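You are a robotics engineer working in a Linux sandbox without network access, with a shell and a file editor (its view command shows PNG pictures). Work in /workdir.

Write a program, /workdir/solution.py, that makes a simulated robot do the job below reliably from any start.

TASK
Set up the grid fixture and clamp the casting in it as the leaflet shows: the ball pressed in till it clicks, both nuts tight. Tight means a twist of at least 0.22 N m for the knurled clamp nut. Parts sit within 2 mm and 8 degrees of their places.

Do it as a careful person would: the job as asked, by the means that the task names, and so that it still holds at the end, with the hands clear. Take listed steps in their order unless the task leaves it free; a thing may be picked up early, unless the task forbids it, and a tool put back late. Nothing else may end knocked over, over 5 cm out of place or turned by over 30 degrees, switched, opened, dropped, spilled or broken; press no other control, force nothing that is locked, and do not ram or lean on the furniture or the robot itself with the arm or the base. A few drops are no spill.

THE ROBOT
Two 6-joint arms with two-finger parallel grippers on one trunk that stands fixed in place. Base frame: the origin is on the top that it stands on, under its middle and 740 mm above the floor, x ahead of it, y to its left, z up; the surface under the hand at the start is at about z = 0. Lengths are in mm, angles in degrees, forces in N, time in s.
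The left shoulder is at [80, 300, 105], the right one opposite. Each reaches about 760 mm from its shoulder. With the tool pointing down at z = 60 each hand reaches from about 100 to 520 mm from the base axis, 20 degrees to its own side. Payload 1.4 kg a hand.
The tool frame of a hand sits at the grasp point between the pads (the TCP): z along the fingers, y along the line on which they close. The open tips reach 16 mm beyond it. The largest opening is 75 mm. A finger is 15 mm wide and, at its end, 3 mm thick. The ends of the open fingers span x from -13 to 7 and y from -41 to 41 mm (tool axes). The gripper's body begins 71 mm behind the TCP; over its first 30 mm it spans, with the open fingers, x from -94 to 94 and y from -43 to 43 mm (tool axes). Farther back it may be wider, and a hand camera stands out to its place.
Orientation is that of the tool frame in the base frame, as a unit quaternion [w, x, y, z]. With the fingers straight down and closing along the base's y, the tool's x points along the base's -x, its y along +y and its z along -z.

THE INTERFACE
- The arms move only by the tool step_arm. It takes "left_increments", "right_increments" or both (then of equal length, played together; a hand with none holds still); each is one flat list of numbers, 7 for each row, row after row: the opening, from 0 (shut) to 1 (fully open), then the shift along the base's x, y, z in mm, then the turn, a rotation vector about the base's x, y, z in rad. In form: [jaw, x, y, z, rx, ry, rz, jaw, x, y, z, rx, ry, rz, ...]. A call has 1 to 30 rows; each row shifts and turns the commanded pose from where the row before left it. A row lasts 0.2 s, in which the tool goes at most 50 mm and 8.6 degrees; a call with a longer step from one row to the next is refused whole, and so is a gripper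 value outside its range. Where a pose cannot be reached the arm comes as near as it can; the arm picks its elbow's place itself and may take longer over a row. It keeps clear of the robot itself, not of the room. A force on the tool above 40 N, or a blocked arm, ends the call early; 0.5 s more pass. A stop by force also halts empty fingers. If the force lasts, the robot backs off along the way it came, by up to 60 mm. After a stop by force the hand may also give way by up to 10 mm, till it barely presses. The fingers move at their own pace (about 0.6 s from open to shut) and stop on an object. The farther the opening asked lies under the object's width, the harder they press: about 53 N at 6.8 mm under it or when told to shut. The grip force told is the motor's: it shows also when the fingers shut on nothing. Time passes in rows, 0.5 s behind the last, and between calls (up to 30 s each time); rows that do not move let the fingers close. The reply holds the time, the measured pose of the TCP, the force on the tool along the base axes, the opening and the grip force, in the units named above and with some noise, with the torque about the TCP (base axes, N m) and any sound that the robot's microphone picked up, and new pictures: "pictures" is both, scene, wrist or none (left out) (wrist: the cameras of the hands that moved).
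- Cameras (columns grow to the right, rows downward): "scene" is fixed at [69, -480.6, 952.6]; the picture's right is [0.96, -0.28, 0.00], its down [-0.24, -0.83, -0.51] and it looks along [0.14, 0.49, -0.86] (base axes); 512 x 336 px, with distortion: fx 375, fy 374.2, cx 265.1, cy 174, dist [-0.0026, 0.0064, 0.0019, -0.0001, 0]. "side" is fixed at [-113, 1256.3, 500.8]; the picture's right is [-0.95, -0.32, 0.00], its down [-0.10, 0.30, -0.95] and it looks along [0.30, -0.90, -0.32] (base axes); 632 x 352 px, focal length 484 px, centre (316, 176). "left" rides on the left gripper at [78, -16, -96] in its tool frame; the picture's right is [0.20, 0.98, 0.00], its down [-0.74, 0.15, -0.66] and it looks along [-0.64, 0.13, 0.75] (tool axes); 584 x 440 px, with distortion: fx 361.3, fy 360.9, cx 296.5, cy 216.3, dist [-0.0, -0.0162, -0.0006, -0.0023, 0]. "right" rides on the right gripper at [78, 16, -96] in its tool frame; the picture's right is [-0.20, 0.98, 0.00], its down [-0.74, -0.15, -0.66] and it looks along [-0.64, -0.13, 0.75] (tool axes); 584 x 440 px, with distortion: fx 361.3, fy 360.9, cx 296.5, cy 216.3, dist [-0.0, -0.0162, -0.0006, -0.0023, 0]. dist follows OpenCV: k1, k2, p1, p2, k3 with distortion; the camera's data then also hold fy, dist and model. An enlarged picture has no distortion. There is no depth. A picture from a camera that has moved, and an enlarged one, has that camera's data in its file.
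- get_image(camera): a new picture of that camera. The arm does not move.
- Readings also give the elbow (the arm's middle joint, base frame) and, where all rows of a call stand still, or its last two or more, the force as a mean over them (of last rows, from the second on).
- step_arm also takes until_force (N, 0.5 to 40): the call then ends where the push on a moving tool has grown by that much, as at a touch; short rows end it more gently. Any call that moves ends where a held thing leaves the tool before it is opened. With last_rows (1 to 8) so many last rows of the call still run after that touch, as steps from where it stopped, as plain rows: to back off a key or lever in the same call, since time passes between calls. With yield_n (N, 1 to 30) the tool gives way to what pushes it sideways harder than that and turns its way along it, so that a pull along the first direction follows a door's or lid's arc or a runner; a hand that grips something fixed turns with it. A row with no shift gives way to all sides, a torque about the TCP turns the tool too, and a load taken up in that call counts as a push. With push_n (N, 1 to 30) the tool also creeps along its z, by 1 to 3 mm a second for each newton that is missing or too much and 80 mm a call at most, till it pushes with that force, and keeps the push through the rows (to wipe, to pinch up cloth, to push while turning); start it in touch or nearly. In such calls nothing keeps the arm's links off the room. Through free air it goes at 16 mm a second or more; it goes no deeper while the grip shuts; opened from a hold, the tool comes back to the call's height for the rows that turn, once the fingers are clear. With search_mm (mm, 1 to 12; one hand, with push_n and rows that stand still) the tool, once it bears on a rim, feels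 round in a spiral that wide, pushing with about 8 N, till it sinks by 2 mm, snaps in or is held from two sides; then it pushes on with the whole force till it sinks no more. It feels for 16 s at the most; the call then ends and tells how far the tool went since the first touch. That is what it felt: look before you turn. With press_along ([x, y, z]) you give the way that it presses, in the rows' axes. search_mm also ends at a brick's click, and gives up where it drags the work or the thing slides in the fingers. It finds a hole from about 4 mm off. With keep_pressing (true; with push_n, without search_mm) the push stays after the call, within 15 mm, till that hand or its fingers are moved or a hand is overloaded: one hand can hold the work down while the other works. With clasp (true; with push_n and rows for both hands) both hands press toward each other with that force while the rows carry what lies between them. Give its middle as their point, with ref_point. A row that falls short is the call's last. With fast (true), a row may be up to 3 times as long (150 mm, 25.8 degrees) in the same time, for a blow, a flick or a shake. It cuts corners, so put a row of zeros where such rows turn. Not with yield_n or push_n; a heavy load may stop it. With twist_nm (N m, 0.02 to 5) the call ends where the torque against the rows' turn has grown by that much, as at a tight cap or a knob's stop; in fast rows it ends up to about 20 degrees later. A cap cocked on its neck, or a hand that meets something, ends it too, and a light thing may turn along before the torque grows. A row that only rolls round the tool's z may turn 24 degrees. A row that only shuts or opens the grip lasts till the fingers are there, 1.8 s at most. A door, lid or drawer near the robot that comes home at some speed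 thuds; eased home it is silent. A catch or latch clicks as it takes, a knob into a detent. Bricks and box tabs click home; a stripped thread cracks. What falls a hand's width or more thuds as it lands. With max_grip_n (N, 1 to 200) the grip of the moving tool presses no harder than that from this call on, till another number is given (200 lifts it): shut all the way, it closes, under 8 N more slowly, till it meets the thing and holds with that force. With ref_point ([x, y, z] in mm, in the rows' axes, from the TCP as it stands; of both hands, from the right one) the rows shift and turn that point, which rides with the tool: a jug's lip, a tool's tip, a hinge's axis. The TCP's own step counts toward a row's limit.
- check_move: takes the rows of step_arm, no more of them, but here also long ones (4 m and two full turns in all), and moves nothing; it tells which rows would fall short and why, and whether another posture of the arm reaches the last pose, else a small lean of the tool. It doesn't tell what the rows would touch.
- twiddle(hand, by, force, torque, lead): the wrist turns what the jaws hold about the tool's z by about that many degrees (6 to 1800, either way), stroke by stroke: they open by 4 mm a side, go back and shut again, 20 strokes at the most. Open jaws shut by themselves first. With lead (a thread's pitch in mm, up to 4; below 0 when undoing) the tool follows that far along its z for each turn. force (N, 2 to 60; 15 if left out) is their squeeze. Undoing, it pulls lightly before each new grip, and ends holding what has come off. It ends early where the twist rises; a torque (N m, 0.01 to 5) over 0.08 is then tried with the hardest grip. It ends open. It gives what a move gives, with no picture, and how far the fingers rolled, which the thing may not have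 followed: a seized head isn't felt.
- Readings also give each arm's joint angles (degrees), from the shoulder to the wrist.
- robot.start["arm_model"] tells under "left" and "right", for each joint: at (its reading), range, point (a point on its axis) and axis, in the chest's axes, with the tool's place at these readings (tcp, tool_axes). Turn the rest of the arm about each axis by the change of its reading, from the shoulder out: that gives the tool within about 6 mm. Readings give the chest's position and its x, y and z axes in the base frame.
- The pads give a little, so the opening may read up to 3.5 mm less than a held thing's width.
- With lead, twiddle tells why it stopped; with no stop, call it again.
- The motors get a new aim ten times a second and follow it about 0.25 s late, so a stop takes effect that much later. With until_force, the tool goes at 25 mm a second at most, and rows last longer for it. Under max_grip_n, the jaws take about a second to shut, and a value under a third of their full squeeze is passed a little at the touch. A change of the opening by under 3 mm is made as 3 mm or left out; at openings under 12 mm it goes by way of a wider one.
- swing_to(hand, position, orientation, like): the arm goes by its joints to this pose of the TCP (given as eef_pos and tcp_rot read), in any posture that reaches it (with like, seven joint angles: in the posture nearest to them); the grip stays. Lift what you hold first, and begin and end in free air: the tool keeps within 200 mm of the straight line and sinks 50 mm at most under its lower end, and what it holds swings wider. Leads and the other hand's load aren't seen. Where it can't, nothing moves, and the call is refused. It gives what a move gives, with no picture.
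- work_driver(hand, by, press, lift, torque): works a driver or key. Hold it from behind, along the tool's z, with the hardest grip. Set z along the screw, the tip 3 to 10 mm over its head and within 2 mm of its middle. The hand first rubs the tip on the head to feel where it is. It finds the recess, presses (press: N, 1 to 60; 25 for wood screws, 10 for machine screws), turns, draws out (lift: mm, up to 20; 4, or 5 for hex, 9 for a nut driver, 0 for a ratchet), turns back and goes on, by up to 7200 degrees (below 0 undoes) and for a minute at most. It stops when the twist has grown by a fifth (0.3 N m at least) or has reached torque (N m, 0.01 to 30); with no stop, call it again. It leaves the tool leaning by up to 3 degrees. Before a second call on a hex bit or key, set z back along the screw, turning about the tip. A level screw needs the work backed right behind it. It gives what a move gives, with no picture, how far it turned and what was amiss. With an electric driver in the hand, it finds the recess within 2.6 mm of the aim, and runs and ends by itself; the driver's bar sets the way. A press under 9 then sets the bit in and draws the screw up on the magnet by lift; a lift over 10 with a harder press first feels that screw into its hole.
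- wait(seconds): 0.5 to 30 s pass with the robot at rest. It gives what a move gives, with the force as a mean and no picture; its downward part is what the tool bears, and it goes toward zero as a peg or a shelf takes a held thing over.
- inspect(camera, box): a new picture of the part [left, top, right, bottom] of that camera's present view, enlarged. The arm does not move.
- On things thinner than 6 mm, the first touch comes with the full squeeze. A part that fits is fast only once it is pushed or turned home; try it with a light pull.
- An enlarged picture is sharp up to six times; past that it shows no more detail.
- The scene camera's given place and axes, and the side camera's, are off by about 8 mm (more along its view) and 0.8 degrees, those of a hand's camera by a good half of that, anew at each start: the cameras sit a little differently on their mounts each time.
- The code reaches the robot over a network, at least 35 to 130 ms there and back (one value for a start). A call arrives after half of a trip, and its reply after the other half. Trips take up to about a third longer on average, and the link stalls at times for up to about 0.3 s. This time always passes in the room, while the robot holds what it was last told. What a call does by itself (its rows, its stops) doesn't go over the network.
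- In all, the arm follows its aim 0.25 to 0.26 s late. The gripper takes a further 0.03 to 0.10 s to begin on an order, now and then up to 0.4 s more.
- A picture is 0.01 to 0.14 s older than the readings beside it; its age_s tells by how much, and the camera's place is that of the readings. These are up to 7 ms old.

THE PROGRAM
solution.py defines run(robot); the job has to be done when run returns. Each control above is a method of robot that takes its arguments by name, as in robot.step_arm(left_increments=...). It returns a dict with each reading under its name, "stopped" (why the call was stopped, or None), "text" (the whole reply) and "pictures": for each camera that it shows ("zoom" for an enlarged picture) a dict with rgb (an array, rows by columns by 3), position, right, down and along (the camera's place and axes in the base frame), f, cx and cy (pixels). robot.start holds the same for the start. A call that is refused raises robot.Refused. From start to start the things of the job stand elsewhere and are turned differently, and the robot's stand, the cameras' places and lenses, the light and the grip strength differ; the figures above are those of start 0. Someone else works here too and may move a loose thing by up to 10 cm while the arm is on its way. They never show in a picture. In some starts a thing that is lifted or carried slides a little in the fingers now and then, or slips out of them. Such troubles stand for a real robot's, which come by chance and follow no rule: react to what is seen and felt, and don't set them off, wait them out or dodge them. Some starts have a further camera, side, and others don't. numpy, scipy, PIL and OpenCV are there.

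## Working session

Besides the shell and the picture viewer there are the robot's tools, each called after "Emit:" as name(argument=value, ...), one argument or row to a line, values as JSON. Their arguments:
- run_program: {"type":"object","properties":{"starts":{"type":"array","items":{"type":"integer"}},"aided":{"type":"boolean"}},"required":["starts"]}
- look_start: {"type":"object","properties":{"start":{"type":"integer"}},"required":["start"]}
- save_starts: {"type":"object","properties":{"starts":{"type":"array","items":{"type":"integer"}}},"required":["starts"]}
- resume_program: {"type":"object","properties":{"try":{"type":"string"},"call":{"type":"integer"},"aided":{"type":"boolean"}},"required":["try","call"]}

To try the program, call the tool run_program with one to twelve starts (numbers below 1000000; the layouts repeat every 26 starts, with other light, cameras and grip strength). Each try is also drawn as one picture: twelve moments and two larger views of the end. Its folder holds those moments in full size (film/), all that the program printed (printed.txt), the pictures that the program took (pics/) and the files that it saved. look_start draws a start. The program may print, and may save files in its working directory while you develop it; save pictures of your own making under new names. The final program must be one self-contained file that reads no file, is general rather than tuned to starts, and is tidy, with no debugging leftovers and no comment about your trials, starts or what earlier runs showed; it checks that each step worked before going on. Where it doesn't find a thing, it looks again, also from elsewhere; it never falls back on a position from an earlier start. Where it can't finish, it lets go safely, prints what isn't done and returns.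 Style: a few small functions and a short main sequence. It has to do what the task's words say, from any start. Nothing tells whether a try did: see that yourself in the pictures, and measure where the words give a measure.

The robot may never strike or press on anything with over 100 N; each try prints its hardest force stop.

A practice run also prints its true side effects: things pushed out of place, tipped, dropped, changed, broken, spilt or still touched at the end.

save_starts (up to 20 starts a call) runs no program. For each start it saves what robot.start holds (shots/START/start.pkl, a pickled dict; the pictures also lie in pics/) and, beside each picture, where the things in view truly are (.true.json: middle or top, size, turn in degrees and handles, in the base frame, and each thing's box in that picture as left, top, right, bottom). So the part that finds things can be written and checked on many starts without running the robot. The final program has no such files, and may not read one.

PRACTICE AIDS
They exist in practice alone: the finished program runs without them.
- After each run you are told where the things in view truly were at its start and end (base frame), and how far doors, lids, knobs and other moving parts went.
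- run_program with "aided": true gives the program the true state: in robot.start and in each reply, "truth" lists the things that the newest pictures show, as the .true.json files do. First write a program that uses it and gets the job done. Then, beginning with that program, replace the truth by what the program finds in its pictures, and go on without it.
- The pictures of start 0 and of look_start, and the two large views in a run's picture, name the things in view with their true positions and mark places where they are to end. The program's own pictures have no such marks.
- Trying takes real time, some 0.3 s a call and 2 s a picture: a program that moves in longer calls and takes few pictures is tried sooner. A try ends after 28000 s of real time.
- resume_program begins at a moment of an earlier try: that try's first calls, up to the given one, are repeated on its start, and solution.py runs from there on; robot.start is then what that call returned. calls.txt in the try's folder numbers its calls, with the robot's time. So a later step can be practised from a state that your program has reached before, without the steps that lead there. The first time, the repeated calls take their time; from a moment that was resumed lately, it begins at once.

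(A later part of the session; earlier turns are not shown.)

```bash
cd /workdir/dev; cat src/70_cell.py src/80_plan.py
```

```text
# ---------------------------------------------------------------- looking round the bench

def grid(*ranges):
    """Every combination of the values, as one flat array for each range."""
    return [values.ravel() for values in np.meshgrid(*ranges, indexing="ij")]


class Cell:
    """Both arms and all that is known of the bench."""

    def __init__(self, robot):
        self.calibration = Calibration()
        self.arms = [Arm(robot, side, self.calibration) for side in (1, -1)]
        self.floors, self.parts = [TABLE], []
        # Until they are seen, the things on the bench and behind it are given ample room.
        self.furniture = [box(400, 2000, 0, 300, (785, 0)).moved(turn(2, angle) @ shift(120 * abs(angle), 0, 0))
                          for angle in (-0.8, 0, 0.8)] + [CLUTTER]

    @property
    def plate(self):
        return self.calibration.plate()

    def obstacles(self, arm, but=None):
        parts = [solid for part in self.parts if part is not but for solid in part.hull]
        return self.floors + STANDS + self.furniture + parts + self.other(arm).parked()

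    def other(self, arm):
        return self.arms[arm.side > 0]

    def level(self, points):
        """The height of the bench, the plate or the block under these points."""
        flat = points[..., None, :] * [1, 1, 0]
        return np.max([(floor.distance(flat) < 1e-6) * floor.top for floor in self.floors], 0)

    def park(self, arm):
        if np.abs(arm.aim - arm.rest).max() > 5 * DEG:
            arm.travel(arm.rest, self.obstacles(arm))

    def go(self, arm, q):
        """Parks the other arm and takes this one to the joint angles."""
        self.park(self.other(arm))
        arm.travel(q, self.obstacles(arm))

    def viewpoints(self, arm, point, distance):
        """Joint angles at which the hand's camera sees the point, and how slanted each view is."""
        azimuth, slant, spin = grid(DEG * np.arange(0, 360, 30), DEG * np.array([8, 20, 32, 44, 55]),
                                    DEG * np.arange(0, 360, 20))
        cameras = shift(point) @ turn(2, azimuth) @ turn(1, slant) @ shift(0, 0, distance) @ DOWN @ turn(2, spin)
        q = arm.joints_at(cameras @ turn(0, -14 * DEG) @ inv(true_mount(arm.side, arm.errors)))
        keep = (joint_room(q) > 6 * DEG) & (q[:, 2] > 45 * DEG) & (np.abs(q[:, [0, 4]]) < [1.9, 1.1]).all(1)
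        for solid in STANDS:
            keep &= ~solid.hides(cameras[:, :3, 3], point + 30 * Z, 15)
        keep[keep] = arm.gaps(q[keep], self.obstacles(arm)) > 30
        return q[keep], slant[keep]

    def look_at(self, point):
        """A picture of this point by whichever hand sees it well, or None."""
        offers = [(abs(slant / DEG - 22) + 8 * norm(q - arm.aim) + 0.1 * distance + 10 * CHANCE.random(), arm, q)
                  for arm in self.arms for distance in (340, 420)
                  for q, slant in zip(*self.viewpoints(arm, point, distance))]
        return self.photograph(*min(offers, key=lambda offer: offer[0])[1:]) if offers else None

    def photograph(self, arm, q):
        """A picture from these joint angles, or None. If it shows the plate, it adds to the calibration."""
        arm.opening = OPEN
        try:
            self.go(arm, q)
            arm.play(np.array([q] * 3))
        except Trouble:
            note("no photo")
            return None
        picture = arm.look()
        guess = spot_plate(picture)
        if guess is not None:
            fit = fit_pose(picture, PLATE, guess, [5] * 3 + [2 * DEG] * 3, 1.5)
            note("plate", arm.name, round(fit.support, 2), fit.count, tw(fit.pose, self.plate))
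            if fit.support > 0.6:
                self.calibration.add_view(picture, fit)
        return self.calibration.place(picture)

    def find_plate(self):
        for x, y in itertools.product((350, 250, 450), (-100, 100, -300, 300)):
            self.look_at(np.array([x, y, 0.0]))
            if self.calibration.plate_known:
                self.furniture = [WALL.moved(self.plate), tent(700).moved(self.plate @ shift(0, 110, -TOP)), CLUTTER]
                return
        raise Trouble("the plate is not to be seen")

    def calibrate(self, arm):
        """Views the plate from postures that differ as much as they can."""
        q = np.vstack([self.viewpoints(arm, self.plate[:3, 3], distance)[0] for distance in (240, 300, 360, 420)])
        novelty, pictures = 100 - norm(q - arm.aim, axis=1), []
        while len(q) and len(self.calibration.views[arm.side]) < 7 and len(pictures) < 12:
            chosen = q[novelty.argmax()]
            novelty = np.minimum(novelty, norm((q - chosen) * [2, 1, 1, 1, 1, 0.7], axis=1))
            pictures.append(self.photograph(arm, chosen))
        return [picture for picture in pictures if picture]

    def sweep(self, start, pictures=()):
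        """Yields pictures of every stretch of the bench that those given don't show, from the start outwards."""
        spots = apply(self.plate, CHART[5:-25:10, 2::10].reshape(-1, 3))
        reach = np.hypot(spots[:, 0] - 60, np.abs(spots[:, 1]) - 300)
        spots = spots[(reach > 90) & (reach < 660) & (norm(spots, axis=1) > 90) & (spots[:, 0] > 0)]
        for picture in pictures:
            spots = spots[~picture.shows(spots, STANDS, 30)]
        while len(spots):
            gaps = norm(spots - spots[norm(spots - start, axis=1).argmin()], axis=1)
            picture = self.look_at(spots[gaps < 200].mean(0))
            note("sweep", len(spots), spots[gaps < 200].mean(0), picture and picture.side)
            spots = spots[(gaps > 50) & ~(picture.shows(spots, STANDS, 30) if picture else gaps < 100)]
            if picture:
                yield picture

    def chart(self, picture, points, screens):
        """The picture's colours at points of the plate's frame, and whether each point is seen."""
        points = apply(self.plate, points)
        return picture.sample(picture.project(points)), picture.shows(points, screens)

    def find_furniture(self, pictures):
        """Places the leaflet and the wooden block."""
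        plate = [solid.moved(self.plate) for solid in PLATE.solids]
        paper = wood = 0
        for picture in pictures:
            colours, seen = self.chart(picture, CHART, STANDS + plate)
            paper += seen * (1.5 * greyness(colours) - 0.5)
            colours, seen = self.chart(picture, CHART + BLOCK.top * Z, STANDS + plate)
            wood += seen * (2 * likeness(colours, "wood") - 1)
        blocks = match_outline(np.clip(wood, -1, 1), BLOCK, DEG * np.arange(0, 180, 2), 0.7)
        feet = match_outline(np.clip(paper, -1, 1), box(210, 50, 0, 1, (0, 50)), DEG * np.arange(-30, 31), 0.4)
        note("furniture", [(pose[:2, 3], heading(pose[:, 0]) / DEG) for pose in [*blocks[:1], *feet[:1]]])
        self.floors = [TABLE, plate[0]] + [BLOCK.moved(self.plate @ pose) for pose in blocks[:1]]
        self.furniture = [WALL.moved(self.plate), *plate[1:]] + [tent(215).moved(self.plate @ pose) for pose in feet[:1]]

    def round_parts(self, picture, screens):
        """Yields the parts that are told by their colour."""
        rings = apply(self.plate, [place[:3, 3] for kind in PEGS for place in kind.places])
        for kind in PEGS + [NUT]:
            for pixel in blobs(picture, kind.paint):
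                guesses = []
                for floor in self.floors:
                    point = picture.on_level([pixel], floor.top + 12)
                    charted = (np.abs(apply(inv(self.plate), point)[0, :2]) < -CHART[0, 0, :2]).all()
                    if charted and self.level(point) == floor.top and picture.shows(point, screens, 12):
                        guesses += postures(kind, picture, pixel, floor.top)
                if guesses and norm(picture.on_level(pixel, TOP) - rings, axis=1).min() > 11:
                    yield best_fit(picture, kind, guesses, 4)

    def dark_parts(self, picture, screens):
        """Yields the parts that are grey against the bench, or dark against the plate or the block."""
        levels = self.level(apply(self.plate, CHART))
        colours, seen = self.chart(picture, CHART + np.multiply.outer(levels + 10, Z), screens)
        value = colours.max(2)
        lightest = cv2.dilate(value * ((levels > 0) & seen), np.ones((31, 31)))
        dark = np.where(levels > 0, np.clip(6 - 10 * value / (lightest + 1), -1, 1), greyness(colours))
        for kind in (CASTING, STRAP):
            for pose in self.plate @ match_outline(seen * dark, kind.hull[0], DEG * np.arange(0, 180, 10), 0.9):
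                yield best_fit(picture, kind, [raised(pose, self.level(pose[:3, 3]))], 7)

    def take_stock(self, picture):
        """Brings the loose parts up to date with a picture."""
        screens = STANDS + self.furniture + self.floors[1:] + self.other(picture).parked()
        screens += [solid for part in self.parts if part.seated for solid in part.hull]
        for part in self.parts:
            others = [solid for other in self.parts if other is not part for solid in other.hull]
            if not part.seated and picture.shows(part.body[None] + 3 * Z, screens + others, 30):
                part.support *= 1 if best_fit(picture, part.kind, [part.pose], 6).support > 0.3 else 0.7
        self.parts = [part for part in self.parts if part.seated or part.support > 0.4]
        for new in [*self.round_parts(picture, screens), *self.dark_parts(picture, screens)]:
            old = min(self.parts, key=lambda part: norm(part.body - new.body), default=None)
            if old is None or norm(old.body - new.body) > 25:
                self.parts += [new] * int(new.support > 0.5)
            elif not old.seated and new.support > old.support:
                old.kind, old.pose, old.support = new.kind, new.pose, new.support

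    def survey(self):
        """Calibrates the arms on the plate and finds everything on the bench."""
        for arm in self.arms:
            arm.play(arm.rows([np.r_[arm.aim[0], arm.rest[1:]], arm.rest]))
        self.find_plate()
        pictures = [picture for arm in self.arms[::-1] for picture in self.calibrate(arm)]
        self.calibration.pin_plate()
        pictures += self.sweep(2000 * Y, [self.calibration.place(picture) for picture in pictures])
        self.find_furniture([self.calibration.place(picture) for picture in pictures])
        for picture in pictures:
            self.take_stock(picture)
        note("stock", *[f"\n   {p.kind.name} {p.support:.2f} {p.body} {p.pose[2, 2]:.0f}" for p in self.parts])

    def free_places(self, kind):
        return [place for place in kind.places if not any(part.place is place for part in self.parts)]

    def loose(self, kind):
        """The best attested loose parts of a kind, as many as are still needed."""
        parts = [part for part in self.parts if part.kind is kind and not part.seated]
        return sorted(parts, key=lambda part: -part.support)[:len(self.free_places(kind))]

    def search(self, kind, start):
        """Looks for missing parts of a kind, from the start outwards."""
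        pictures = itertools.chain(filter(None, map(self.look_at, [start] * 2)), self.sweep(start))
        while len(self.loose(kind)) < len(self.free_places(kind)) and (picture := next(pictures, None)):
            self.take_stock(picture)
# ---------------------------------------------------------------- choosing grips

TILTS, SPINS = DEG * np.arange(-175, 185, 5), DEG * np.arange(0, 360, 10)
HOVER = 42.0


def grip_pose(kind, tilt, spin):
    """The tool in the part's frame. A tilt turns it about the line on which the fingers close."""
    bend = np.sin(2 * np.abs(tilt))[..., None]
    return (shift(kind.grip + 2 * bend * Z) @ turn(2, spin) @ turn(1, tilt) @ DOWN
            @ shift((-11 - 1.5 * np.abs(bend)) * Z))


def elbow_room(cell, arm, part, pose, q):
    """The gaps of a hand that is open round the part at this pose; it may all but touch what the part rests on."""
    under = [floor for floor in cell.floors if floor.top == cell.level(pose[:3, 3])]
    beside = [solid for solid in cell.obstacles(arm, part) if solid not in under]
    under += [CASTING.hull[0].moved(pose)] * (part.kind is CASTING)
    return np.minimum(arm.gaps(q, beside, part.kind.opening, []), 3 * arm.gaps(q, under, part.kind.opening, []) + 6)


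def grip_costs(cell, part, pose, hover=HOVER):
    """How awkward each arm, tilt and spin is with the part at this pose; inf where it can't be."""
    tools = pose @ grip_pose(part.kind, *grid(TILTS, SPINS))
    upright = (tools[:, 2, 2] < -0.5) & (np.abs(tools[:, 2, 1]) < 0.36)
    costs = np.full((2, len(tools)), np.inf)
    for arm, row in zip(cell.arms, costs):
        q, above = (arm.joints_at(raised(tools[upright], z)) for z in (0, hover))
        room = np.minimum(joint_room(q), joint_room(above)) / DEG
        index, q, room = (values[room > 2] for values in (np.flatnonzero(upright), q, room))
        gaps = elbow_room(cell, arm, part, pose, q)
        row[index] = np.where(gaps > 0, 70 / np.clip(gaps + 0.5, 0.5, 14) + 40 / np.minimum(room, 12)
                              + 12 * (1 + tools[index, 2, 2]) + 40 * np.abs(tools[index, 2, 1])
                              + 0.5 * np.abs(q[:, 5]), np.inf)
    return costs.reshape(2, len(TILTS), len(SPINS))


def spin_costs(kind):
    """The cost of gripping with one spin and putting down with another.

    A round part needs no certain spin. A strap that is gripped askew turns into line with the fingers.
    """
    skew = np.abs(wrapped(SPINS[:, None] - SPINS))
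    if kind is STRAP:
        return np.where((skew < 35 * DEG) & (np.abs(np.sin(SPINS)) < 0.01), 50 * skew, np.inf)
    return np.where(kind.round | (skew < DEG), 0, np.inf)


def stopovers(cell, part):
    """Free poses on the bench or the plate where the part can be put down for a new grip."""
    kind, poses = part.kind, []
    spots = [(x, y, -TOP) for x in range(-240, 241, 60) for y in (-150, -215)]
    for x, y, z in spots + [(x, y, 0) for x in (-105, -45, 15) for y in (-45, 45)]:
        for lying, rest in enumerate(kind.rests[:2]):
            turns = [0] if kind.round and not lying else np.arange(8) * np.pi / 4
            poses += [cell.plate @ shift(x, y, z) @ turn(2, angle) @ rest for angle in turns if lying or z < 0]
    poses = np.array(poses)
    return poses[gaps_between(kind.hull, raised(poses, 8), cell.obstacles(cell.arms[0], part)) > 7]


@dataclass
class Leg:
    """One carry: which arm grips which part how, and where it puts it."""
    cost: float
    arm: Arm
    part: Part
    grip: np.ndarray     # the tool in the part's frame, before the fingers shut
    release: np.ndarray  # the tool in the target's frame
    target: np.ndarray
    place: np.ndarray    # the target in the plate's frame; None for a stopover


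def plan_leg(cell, part, place, stops, whim):
    """The first carry of the best way to the place with up to so many stopovers; whim varies the choice."""
    kind, spins = part.kind, spin_costs(part.kind)
    targets = [cell.plate @ place, *(stopovers(cell, part) if stops else [])]
    costs = np.array([grip_costs(cell, part, pose, HOVER if index else kind.entry + 25)
                      for index, pose in enumerate(targets)])
    costs += whim * CHANCE.random(costs.shape)
    onward = np.r_[0, np.full(len(targets) - 1, np.inf)]
    for _ in range(stops):
        putting = (costs + onward[:, None, None, None]).min(0)
        onward[1:] = (costs[1:] + (putting[:, :, None] + spins).min(-1)).min((1, 2, 3))
        onward[1:] += [10 + 15 * (cell.level(pose[:3, 3]) > 0) for pose in targets[1:]]
    putting = costs + onward[:, None, None, None]
    taking = grip_costs(cell, part, part.pose) + whim * CHANCE.random(costs.shape[1:])
    total = taking[..., None] + spins + putting.min(0)[:, :, None]
    side, tilt, first, last = np.unravel_index(total.argmin(), total.shape)
    stop = putting[:, side, tilt, last].argmin()
    return Leg(total.min(), cell.arms[side], part, grip_pose(kind, TILTS[tilt], SPINS[first]),
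               grip_pose(kind, TILTS[tilt], SPINS[last]), targets[stop], None if stop else place)


def choose_leg(cell, kind, whim):
    """The best next carry for any loose part of this kind."""
    pairs = list(itertools.product(cell.loose(kind), cell.free_places(kind)))
    if not pairs:
        raise Trouble(f"no loose {kind.name} is to be seen")
    legs = [plan_leg(cell, part, place, 0, whim) for part, place in pairs]
    for part, place in pairs:
        if min(leg.cost for leg in legs) > 70 + 2 * whim:
            legs.append(plan_leg(cell, part, place, 2, whim))
    leg = min(legs, key=lambda leg: leg.cost)
    note("leg", kind.name, round(leg.cost), leg.arm.name, "from", leg.part.body, round(leg.part.pose[2, 2]), "tilt", round(np.arccos(-(leg.part.pose @ leg.grip)[2, 2]) / DEG), "to", leg.target[:3, 3], round(leg.target[2, 2]), "tilt", round(np.arccos(-(leg.target @ leg.release)[2, 2]) / DEG))
    if leg.cost == np.inf:
        cell.parts.remove(leg.part)
        raise Trouble(f"the {kind.name} can't be gripped where it lies")
    return leg
```

```bash
cd /workdir/dev; ls exp; cat exp/pre.py; cat exp/e5.py; cat build.py rec.py
```

```text
e1.py
e2.py
e3.py
e4.py
e5.py
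e6.py
o1.py
pre.py
s2.py
survey.py
TRUTH={}
def pre(robot):
    cell=Cell(robot)
    for arm in cell.arms:
        arm.play(arm.rows([np.r_[arm.aim[0],arm.rest[1:]],arm.rest]))
    cell.find_plate()
    cell.furniture[1]=LEAFLET.moved(shift(662,151,0)@turn(2,1*DEG)@shift(-105,0,0))
    for arm in cell.arms: cell.calibrate(arm)
    cell.calibration.pin_plate()
    G=shift(12,-.5,0)@turn(2,.017)
    cell.furniture=[s.moved(cell.plate) for s in PLATE.solids]+[cell.furniture[1].moved(G),BLOCK.moved(G@shift(330,360,0)@turn(2,np.pi/2))]
    for k,x,y,a in [(PAD,415,449,0),(PAD,190,254,0),(PAD,154,162,0),(PIN,473,181,0),(PIN,255,358,0),(POST,428,298,0),(POST,166,434,0),(BALL,514,18,165),(CASTING,490,-173,104),(STRAP,194,-298,-164),(STRAP,189,-10,139),(NUT,359,-123,0),(NUT,482,-339,0)]:
        cell.parts.append(Part(k,G@shift(x,y,0)@turn(2,a*DEG)@(shift(-10,0,0)@k.rests[1] if k is BALL else shift(3.5,0,0) if k is STRAP else k.rests[0])))
    return cell
def grip_pose(kind,tilt,spin,zg=11): return shift(kind.grip)@turn(2,spin)@turn(1,tilt)@DOWN@shift(0,0,-zg)
def best_spin(cell,arm,part,pose,tilt,spins=None,hover=45,zg=11):
    spins=DEG*np.arange(0,360,10) if spins is None else np.array(spins)
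    T=pose@grip_pose(part.kind,tilt*DEG,spins,zg)
    q=arm.joints_at(T);q2=arm.joints_at(shift(0,0,hover)@T)
    room=np.minimum(joint_room(q),joint_room(q2))/DEG;ok=room>2
    gap=np.full(len(q),-99.);gap[ok]=arm.gaps(q[ok],cell.obstacles(part)[1:],part.kind.width+20,[])
    sc=np.minimum(room,15)+np.minimum(gap,8)*3-np.abs(np.nan_to_num(q[:,5]))
    i=sc.argmax();note('spin',spins[i]/DEG,'room',room[i],'gap',gap[i],'q',q[i]/DEG)
    return spins[i]
def F(arm): return (arm.read('wrist_force'),arm.read('grip_width'),arm.read('grip_force'))
def measure(arm,part,slack=(6,6,1.5,1e-3,1e-3,.1),span=None,reach=4):
    k=part.kind
    pic=arm.look(apply(part.pose,k.grip),span or 3.2*max(s.radius for s in k.hull)+15)
    f=max((fit_pose(pic,k.shape,shift(dx,dy,0)@part.pose,slack,reach) for dx in (-5,0,5) for dy in (-5,0,5)),key=lambda f:f.support)
    note('measure',k.name,round(f.support,2),f.count,tw(f.pose,part.pose));return f,pic
def glide(arm,tools,a=1.0,tail=8,**k):
    rows=arm.joints_at(np.array(tools));n=len(rows)
    amp=np.r_[[a]*n,np.linspace(a,.4,tail),0];amp*=(-1)**np.arange(len(amp))
    return arm.play(np.vstack([rows,[rows[-1]]*(tail+1)])+amp[:,None]*DITHER,**k)
def down(T,z0,z1,n): return [shift(0,0,z)@T for z in np.linspace(z0,z1,n+1)[1:]]
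def jaw(arm,w,n=3,**k):
    arm.opening=w;arm.play(np.array([arm.aim]*n),**k)
def pick(cell,arm,part,tilt,spins=None,zg=11,**k):
    kind=part.kind;spin=best_spin(cell,arm,part,part.pose,tilt,spins,zg=zg)
    G=grip_pose(kind,tilt*DEG,spin,zg);arm.opening=min(75,kind.width+24)
    cell.go(arm,arm.joints_at(shift(0,0,45)@part.pose@G));arm.settle(shift(0,0,45)@part.pose@G,9)
    f,_=measure(arm,part,(6,6,1,1e-3,1e-3,1e-3 if kind.round and part.pose[2,2]>.5 else .1));part.pose=f.pose;T=part.pose@G
    glide(arm,down(T,45,0,10),1.2,12);note('at grip',tw(arm.tool,T),F(arm))
    jaw(arm,0,5,**k);note('shut',tw(arm.tool,T),F(arm))
    held=inv(arm.tool)@part.pose
    arm.play(arm.joints_at(np.array(down(T,0,45,4))));note('lifted',tw(arm.tool,T),F(arm))
    cell.parts.remove(part);arm.load=[s.moved(held) for s in kind.hull]
    return inhand(arm,kind,held),spin
def inhand(arm,kind,held):
    pic=arm.look(apply(arm.tool@held,kind.grip),2.6*max(s.radius for s in kind.hull)+25)
    f=fit_pose(pic,kind.shape,pic.tool@held,[2,1,2,1*DEG,4*DEG,1*DEG],3,pic.tool)
    h=inv(pic.tool)@f.pose;note('in hand',round(f.support,2),f.count,tw(h,held),'origin',h[:3,3]);PICS.append((pic,kind.shape,f.pose))
    return h
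PICS=[]
def local_plate(cell,arm,held=None,kind=None):
    pic=arm.look()
    if kind: pic.screens+=[s.moved(pic.tool@held) for s in kind.hull]
    pic.screens+=[s.moved(p.pose) for p in cell.parts if p.seated for s in p.kind.hull]
    f=fit_pose(pic,PLATE,cell.plate,[3]*3+[.5*DEG]*3,2.5);note('local plate',round(f.support,2),f.count,tw(f.pose,cell.plate));PICS.append((pic,PLATE,f.pose))
    return f.pose
def spun(P,tool_nominal,held):
    """tool pose that puts the held round part's axis on P's, with least change"""
    cur=tool_nominal@held;v=np.cross(cur[:3,2],P[:3,2]);c=motion(np.r_[0,0,0,v])@cur;c[:3,3]=P[:3,3]
    return c@inv(held)
def best_arc(cell,P):
    best=None
    spins=DEG*np.arange(720,-1,-5)
    for arm in cell.arms:
        for tilt in DEG*np.arange(-25,26,5):
            q=arm.joints_at(P@grip_pose(NUT,np.full(len(spins),tilt),spins))
            ok=joint_room(q)>5*DEG
            ok[ok]=arm.gaps(q[ok],cell.obstacles()[:len(STANDS)+1+len(cell.furniture)][-2:],50,[])>20
            edges=np.flatnonzero(np.diff(np.r_[0,ok,0]))
            for a,b in edges.reshape(-1,2):
                sc=min(b-a,40)-abs(tilt)/DEG*.5
                if best is None or sc>best[0]:
                    cut=max(0,b-a-40)//2
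                    best=(sc,arm,tilt,spins[a+cut:b-cut])
    note('arc',best[0],best[1].name,best[2]/DEG,best[3][[0,-1]]/DEG)
    return best[1:]
def TQ(arm): return arm.read('wrist_force'),arm.read('wrist_torque'),arm.read('grip_width'),(arm.aim-arm.joints)/DEG
def screw(cell,p):
    arm,tilt,spins=best_arc(cell,p.pose)
    G=grip_pose(NUT,np.full(len(spins),tilt),spins)
    arm.opening=52
    T=p.pose@G[0]
    cell.go(arm,arm.joints_at(shift(0,0,HOVER)@T));arm.settle(shift(0,0,HOVER)@T,9)
    P=local_plate(cell,arm)@inv(cell.plate)@(cell.plate@min(NUT.places,key=lambda x:norm((cell.plate@x-p.pose)[:3,3])))
    p.pose=shift(0,0,6)@P
    f,_=measure(arm,p,(1,1,4,.02,.02,1e-3));p.pose=f.pose
    glide(arm,down(p.pose@G[0],HOVER,0,8),1.1,8)
    tight=0
    for i in range(16):
        note('at grip',tw(arm.tool,p.pose@G[0]),TQ(arm))
        jaw(arm,0,4)
        for part in (G[:20],G[20:]):
            st=glide(arm,[shift(0,0,-2)@p.pose@g for g in part],.6,1,twist_nm=0.3)
            note('  turned',st,tw(arm.tool,p.pose@part[-1]),TQ(arm),arm.reading['text'].split('chest axes')[-1][-100:] if st else '')
            if st: break
        if st:
            tight+=1
            arm.play(np.array([arm.aim]*3));note('  rest',TQ(arm))
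        k=np.argmin([norm(difference(arm.tool,p.pose@g)[3:]) for g in G])
        jaw(arm,52,3)
        glide(arm,[p.pose@g for g in G[k::-1]],.7,6);arm.aim=arm.joints
        f,_=measure(arm,p,(1,1,4,.02,.02,1e-3),reach=2);p.pose=f.pose
        note('stroke',i,'of',k*5,'height',(inv(P)@p.pose)[:3,3])
        if tight>=3: break
    glide(arm,down(p.pose@G[0],0,HOVER,6),1.0,3)
def run(robot):
    cell=pre(robot);L,R=cell.arms
    for k in (PAD,PIN,POST,BALL):
        for place in k.places: leg,p,held,T=fit(cell,k,place)
    note('BALL IN')
    press(cell,leg,p)
    for k in (CASTING,STRAP):
        for place in k.places: leg,p,held,T=fit(cell,k,place)
    note('STRAPS ON')
    for place in NUT.places:
        leg,p,held,T=fit(cell,NUT,place);arm=leg.arm
        release(cell,leg,p)
        screw(cell,p)
import sys,glob,re,os
d=os.path.dirname(os.path.abspath(__file__))
s=''.join(open(f).read() for f in sorted(glob.glob(d+'/src/*.py')))
if sys.argv[1:]==['final']:
    s=re.sub(r'(?m)^ *note\(.*\n','',s).rstrip()+'\n'
else:
    for f in sys.argv[1:]:
        if ':' not in f: s+='\n'+open(f).read()
    s+=open(d+'/rec.py').read()
    for f in sys.argv[1:]:
        if ':' in f: s=s.replace('RESUME=None',f"RESUME=('/workdir/runs/{f.split(':')[0]}/log.pkl',{f.split(':')[1]})")
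compile(s,'s','exec');open(d+'/../solution.py','w').write(s)

# ---- development recorder
import pickle as _pk, time as _tm, traceback as _tb
np.set_printoptions(precision=2,suppress=True,linewidth=200)
RESUME=None
def _dec(r): return {**r,'pictures':{c:{**p,'rgb':cv2.imdecode(p['rgb'],1)} for c,p in r.get('pictures',{}).items()}}
class Rec:
    def __init__(s,robot):
        s._r=robot;s.old=[]
        if RESUME:
            f=open(RESUME[0],'rb');s.old=[_pk.load(f) for _ in range(RESUME[1]+1)];robot.start=_dec(s.old[0][2])
        s.Refused=robot.Refused;s.start=robot.start;s.f=open('log.pkl','wb');s.n=0;s.txt=open('notes.txt','w');s.put('start',{},robot.start)
    def put(s,name,k,r):
        r=dict(r);r['pictures']={c:{**p,'rgb':cv2.imencode('.png',p['rgb'],[cv2.IMWRITE_PNG_COMPRESSION,1])[1]} for c,p in (r.get('pictures') or {}).items()}
        _pk.dump((name,k,r),s.f);s.f.flush();s.last=r
    def __getattr__(s,name):
        def f(**k):
            s.n+=1
            try:
                if s.n<len(s.old):
                    assert s.old[s.n][0]==name,(s.n,name,s.old[s.n][0])
                    if 'refused' in s.old[s.n][2]: raise s.Refused(s.old[s.n][2]['refused'])
                    r=_dec(s.old[s.n][2])
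                else: r=getattr(s._r,name)(**k)
            except s.Refused as e:
                s.put(name,k,{'refused':str(e)});note('REFUSED',name,e);raise
            s.put(name,k,r)
            x=[l for l in r['text'].split('\n') if not l.startswith(('left_','right_','time','chest','left joints','right joints'))]
            if name not in('inspect','get_image') and (x or r.get('stopped')): note('  >',name,r.get('stopped'),x)
            return r
        return f
REC=None
def note(*a):
    if REC is None: print(*a);return
    print(f"[{REC.n} {REC.last.get('time_s',0):.0f}]",*a,file=REC.txt,flush=True)
def tw(a,b): return difference(a,b)*[1,1,1,1/DEG,1/DEG,1/DEG]
_run=run
def run(robot):
    global REC
    REC=Rec(robot);t=_tm.time();c=_tm.process_time()
    try: _run(REC)
    except Exception: note(_tb.format_exc());print(_tb.format_exc()[-600:])
    print('calls',REC.n,'real',round(_tm.time()-t),'cpu',round(_tm.process_time()-c))
```

```bash
cd /workdir/dev; cat exp/e3.py exp/e4.py exp/e6.py; cat t38.py d17.py fake.py off.py ideal.py
```

```text
def take(cell,leg,part,**k):
    arm,kind=leg.arm,part.kind;arm.opening=min(75,kind.width+20)
    cell.go(arm,arm.joints_at(shift(0,0,HOVER)@part.pose@leg.grip));arm.settle(shift(0,0,HOVER)@part.pose@leg.grip,9)
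    f,_=measure(arm,part,(6,6,1,1e-3,1e-3,1e-3 if kind.round and part.pose[2,2]>.5 else .1));part.pose=f.pose;T=part.pose@leg.grip
    glide(arm,down(T,HOVER,0,8),1.1,8);note('at grip',tw(arm.tool,T),F(arm))
    jaw(arm,0,4,**k);note('shut',tw(arm.tool,T),F(arm))
    held=inv(arm.tool)@part.pose
    arm.play(arm.joints_at(np.array(down(T,0,HOVER,4))));note('lifted',tw(arm.tool,T),F(arm))
    cell.parts.remove(part);arm.load=[s.moved(held) for s in kind.hull]
    return held
def put(cell,leg,part,held,deep=-3):
    arm,kind=leg.arm,part.kind;P=leg.target;T=P@leg.release;e=kind.entry if leg.final else 0
    cell.go(arm,arm.joints_at(shift(0,0,e+25)@T));glide(arm,down(T,e+25,e+7,4),1.3,12);arm.aim=arm.joints
    for attempt in range(3):
        held=inhand(arm,kind,held);P=local_plate(cell,arm,held,kind)@inv(cell.plate)@leg.target
        T=spun(P,T,held) if kind.round and P[2,2]>.5 else P@inv(held)
        arm.settle(shift(0,0,e+4)@T,9);note('hover',tw(arm.tool,T),F(arm))
        n=20;ph=np.arange(n)*2.4;r=1.2*np.sqrt(np.clip(np.arange(n)-3,0,9)/9)
        glide(arm,[shift(a*np.cos(b),a*np.sin(b),z)@T for a,b,z in zip(r,ph,np.linspace(e+4,max(e-13,deep),n))],1.0,2);d=tw(arm.tool,T);note('  down',d,F(arm))
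        if d[2]<e-3 or not leg.final or kind is NUT: break
        glide(arm,down(T,e-13,e+6,5),1.0,4);arm.aim=arm.joints
    if leg.final and kind is not NUT:
        glide(arm,down(T,max(e-13,deep),deep,8),.9,2);note('  home',tw(arm.tool,T),F(arm))
    part.pose=P
    return held,T
def release(cell,leg,part):
    arm,kind=leg.arm,part.kind
    jaw(arm,kind.width+12,3);note('open',F(arm));arm.load=[]
    arm.aim=arm.aim;T=arm.tool;glide(arm,down(T,0,HOVER,6),1.0,3)
    cell.parts.append(part);part.seated=leg.final
    P=local_plate(cell,arm)@inv(cell.plate)@leg.target;part.pose=P
    f,pic=measure(arm,part,(1,1,5,.02,.02,.001 if kind.round else .03) if leg.final else (6,6,1,1e-3,1e-3,.1),reach=3);PICS.append((pic,kind.shape,f.pose))
    part.pose=f.pose
def choose(cell,k,place):
    leg,p=min([(plan_leg(cell,p,place),p) for p in cell.parts if p.kind is k and not p.seated],key=lambda x:x[0].cost)
    if leg.cost>60: leg=plan_leg(cell,p,place,2)
    return leg,p
def fit(cell,k,place):
    while True:
        leg,p=choose(cell,k,place);held=take(cell,leg,p);held,T=put(cell,leg,p,held,-3 if leg.final else -1)
        if k is NUT: return leg,p,held,T
        release(cell,leg,p)
        if leg.final: return leg,p,held,T
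def run(robot):
    cell=pre(robot);L,R=cell.arms
    note('calibrated')
    for k in (PAD,PIN,POST,BALL):
        for place in k.places: leg,p,held,T=fit(cell,k,place)
    note('BALL IN')
_run3=run
def press(cell,leg,part):
    part.seated=False
    leg=plan_leg(cell,part,BALL.places[0]);arm=leg.arm
    arm.opening=40
    T=part.pose@leg.grip
    cell.go(arm,arm.joints_at(shift(0,0,HOVER)@T));arm.settle(shift(0,0,HOVER)@T,9)
    f,_=measure(arm,part,(6,6,1,1e-3,1e-3,1e-3));part.pose=f.pose;T=part.pose@leg.grip
    glide(arm,down(T,HOVER,0,8),1.1,8);note('at grip',tw(arm.tool,T),F(arm))
    jaw(arm,0,4);note('shut',tw(arm.tool,T),F(arm))
    for n in (10,18,26,30):
        arm.play(np.array([arm.aim]*10),push_n=n,press_along=[0,0,-1]);note('press',n,tw(arm.tool,T),F(arm),arm.reading['text'])
        if 'click' in arm.reading['text']: break
    arm.aim=arm.joints
    arm.play(np.array([arm.aim]*3));note('after',tw(arm.tool,T),F(arm))
    cell.parts.remove(part);leg.target=cell.plate@BALL.places[0]
    release(cell,leg,part)
def run(robot):
    cell=pre(robot);L,R=cell.arms
    for k in (PAD,PIN,POST,BALL):
        for place in k.places: leg,p,held,T=fit(cell,k,place)
    note('BALL IN')
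    press(cell,leg,p)
    for k in (CASTING,STRAP):
        for place in k.places: leg,p,held,T=fit(cell,k,place)
    note('STRAPS ON')
    for place in NUT.places:
        leg,p,held,T=fit(cell,NUT,place);arm=leg.arm
        for i in range(3):
            arm.call('twiddle',hand=arm.name,by=1800,force=15,torque=0.3,lead=1.25);arm.aim=arm.joints;note('twiddle',tw(arm.tool,T),F(arm),arm.reading['text'])
        arm.opening=50
        release(cell,leg,p)
_glide=glide
class Cut(Exception): pass
def glide(arm,tools,*a,**k):
    if REC.n==386 and not CUT:
        CUT.append((arm,sys._getframe(1).f_locals));raise Cut
    return _glide(arm,tools,*a,**k)
import sys
CUT=[]
_run5=run
def run(robot):
    try: _run5(robot)
    except Cut: pass
    arm,v=CUT[0];p,G,cell=v['p'],v['G'],v['cell']
    def Gs(s): return grip_pose(NUT,0.,s*DEG)
    glide(arm,[shift(0,0,-2)@p.pose@Gs(s) for s in range(420,374,-5)],.6,1)
    jaw(arm,52,3)
    glide(arm,[p.pose@Gs(s) for s in range(380,481,5)],.7,6);arm.aim=arm.joints
    jaw(arm,0,4)
    for s in range(476,400,-4):
        arm.play(arm.joints_at(np.array([p.pose@Gs(s)]*3)))
        note(s,tw(arm.tool,p.pose@Gs(s)),TQ(arm))
        if norm(tw(arm.tool,p.pose@Gs(s))[:3])>7: break
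    jaw(arm,52,3)
    glide(arm,[p.pose@Gs(s) for s in range(s,441,5)],.7,6);arm.aim=arm.joints
    note('UNDO')
    jaw(arm,0,4)
    for s in range(442,480,2):
        arm.play(arm.joints_at(np.array([p.pose@Gs(s)]*3)))
        note(s,tw(arm.tool,p.pose@Gs(s)),TQ(arm))
        if norm(tw(arm.tool,p.pose@Gs(s))[:3])>7: break
    jaw(arm,52,3)
from d17 import *
quiet()
for n in map(int,sys.argv[1:]):
    cell,pics=get(n);cell.find_furniture(pics);t=time.time()
    for i,p in enumerate(pics):
        if (n,i) not in((16,2),(17,9)): cell.take_stock(p)
    T=tparts(n,cell);o=[]
    for p in sorted(cell.parts,key=lambda p:KINDS.index(p.kind)):
        c=min((x for x in T if x.kind is p.kind),key=lambda x:norm(x.body-p.body));d=norm(c.body-p.body)
        o.append(f"{p.kind.name.split()[-1]}:{p.support:.2f}/{d:.0f}"+('!' if abs(p.pose[2,2]-c.pose[2,2])>.3 else ''))
    print(n,round(time.time()-t),len(cell.parts),len(T),*o,flush=True)
    pickle.dump((cell.floors,cell.furniture,[(KINDS.index(p.kind),p.pose,p.support) for p in cell.parts]),open(f'w_{n}.pkl','wb'))
from t15 import *
import lib
S17=[1,5,7,8,11,12,13,14,16,17]
def get(n):
    D=pickle.load(open(f'c17_{n}.pkl','rb'));cell=Cell(Fake(n));cell.calibration.values=D['values'];cell.calibration.plate_known=True
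    pics=[]
    for d,side,j,w in D['pics']:
        p=Picture(d,D['gains'][side]);p.side,p.joints,p.width=side,j,w;pics.append(cell.calibration.place(p))
    return cell,pics
def tplate(s):
    b=[t for t in truth(s) if 'block' in t['name']]
    if s==5: return shift(350,-35,22)@turn(2,-90*DEG)
    b=b[0];return shift(*b['centre'][:2],22)@turn(2,b['yaw']*DEG)@shift(295,20,0)
def tparts(n,cell):
    G=cell.plate@inv(tplate(n))
    return [Part(kind_of(t),G@true_pose(t)) for t in truth(n) if kind_of(t)]
from lib import *
class Fake:
    class Refused(Exception): pass
    def __init__(s,n): s.start=pickle.load(open(f'../shots/{n}/start.pkl','rb'))
class End(BaseException): pass
class Replay:
    class Refused(Exception): pass
    def __init__(s,run,upto=10**9):
        s.L=load(run);s.start=dec(s.L[0][2]);s.n=0;s.upto=upto
    def __getattr__(s,name):
        def f(**k):
            s.n+=1
            if s.n>=len(s.L) or s.n>s.upto: raise End
            n,kk,r=s.L[s.n]
            if n!=name: print('MISMATCH',s.n,n,name);raise End
            if 'refused' in r: raise s.Refused(r['refused'])
            return dec(r)
        return f
def frame(tb,name):
    while tb:
        if tb.tb_frame.f_code.co_name==name: return tb.tb_frame.f_locals
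        tb=tb.tb_next
from fake import *
import time,lib
def qpose(L,h):
    T=shift(L[h+'_eef_pos']);w,x,y,z=L[h+'_tcp_rot'];T[:3,:3]=Rotation.from_quat([x,y,z,w]).as_matrix();return T
def mkpic(L,cal,name=None):
    h=L['h'];side=1 if h=='left' else -1
    q=joints_for(side,qpose(L,h));C=shift(L['cmd'][0]);C[:3,:3]=L['cmd'][1]
    lead=np.clip((joints_for(side,C)-q)/(.3*DEG),-1,1)
    p=Picture(list(L['pictures'].values())[0],[.97,1,1.11] if side>0 else [1.02,1,1.05])
    p.joints=(q,lead);p.side=side;p.width=L[h+'_grip_width']
    return cal.place(p)
def quiet():
    lib.note=lambda *a:None
"""A kinematics-only robot for checking plans offline."""
from t15 import *
import lib
def plate_of(s):
    b=[t for t in truth(s) if 'block' in t['name']][0]
    if s==5: return shift(350,-35,22)@turn(2,-90*DEG)
    return shift(*b['centre'][:2],22)@turn(2,b['yaw']*DEG)@shift(295,20,0)
class Ideal:
    class Refused(Exception): pass
    def __init__(s,n):
        s.start=Fake(n).start;s.r=dict(s.start);s.C={h:qpose(s.r,h) for h in('left','right')};s.t=0
    def step_arm(s,pictures=None,**k):
        for h in s.C:
            for row in np.reshape(k.get(h+'_increments',[]),(-1,7)):
                assert norm(row[1:4])<=50 and norm(row[4:])<=8.6*DEG,row
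                s.C[h]=nudged(s.C[h],row[1:]);s.t+=.2;s.r[h+'_grip_width']=75*row[0]
            s.r[h+'_eef_pos']=s.C[h][:3,3];s.r[h+'_tcp_rot']=np.roll(Rotation.from_matrix(s.C[h][:3,:3]).as_quat(),1)
        s.t+=.6
        return {**s.r,'stopped':None,'text':''}
    def get_image(s,camera): return {**s.r,'stopped':None,'text':''}
if __name__=='__main__':
    exec(open('exp/s2.py').read(),lib.__dict__);quiet()
    for n in map(int,sys.argv[1:]):
        P=plate_of(n)
        lib.spot_plate=lambda p:P if p.shows(apply(P,[[0,0,0.],[60,0,0],[-60,0,0]])).sum()>=2 else None
        lib.fit_pose=lambda *a:Fit(P,1,100,np.diag([1e2]*3+[1e6]*3))
        r=Ideal(n);PICTURES.clear();t=time.time();cell=lib.run(r)
        pts=np.array([t['centre'] for t in truth(n) if kind_of(t)],float)
        print(n,len(PICTURES),round(r.t),round(time.time()-t),[len(v) for v in cell.calibration.views.values()],np.sum([p.shows(pts,20) for p in PICTURES],0),flush=True)
```

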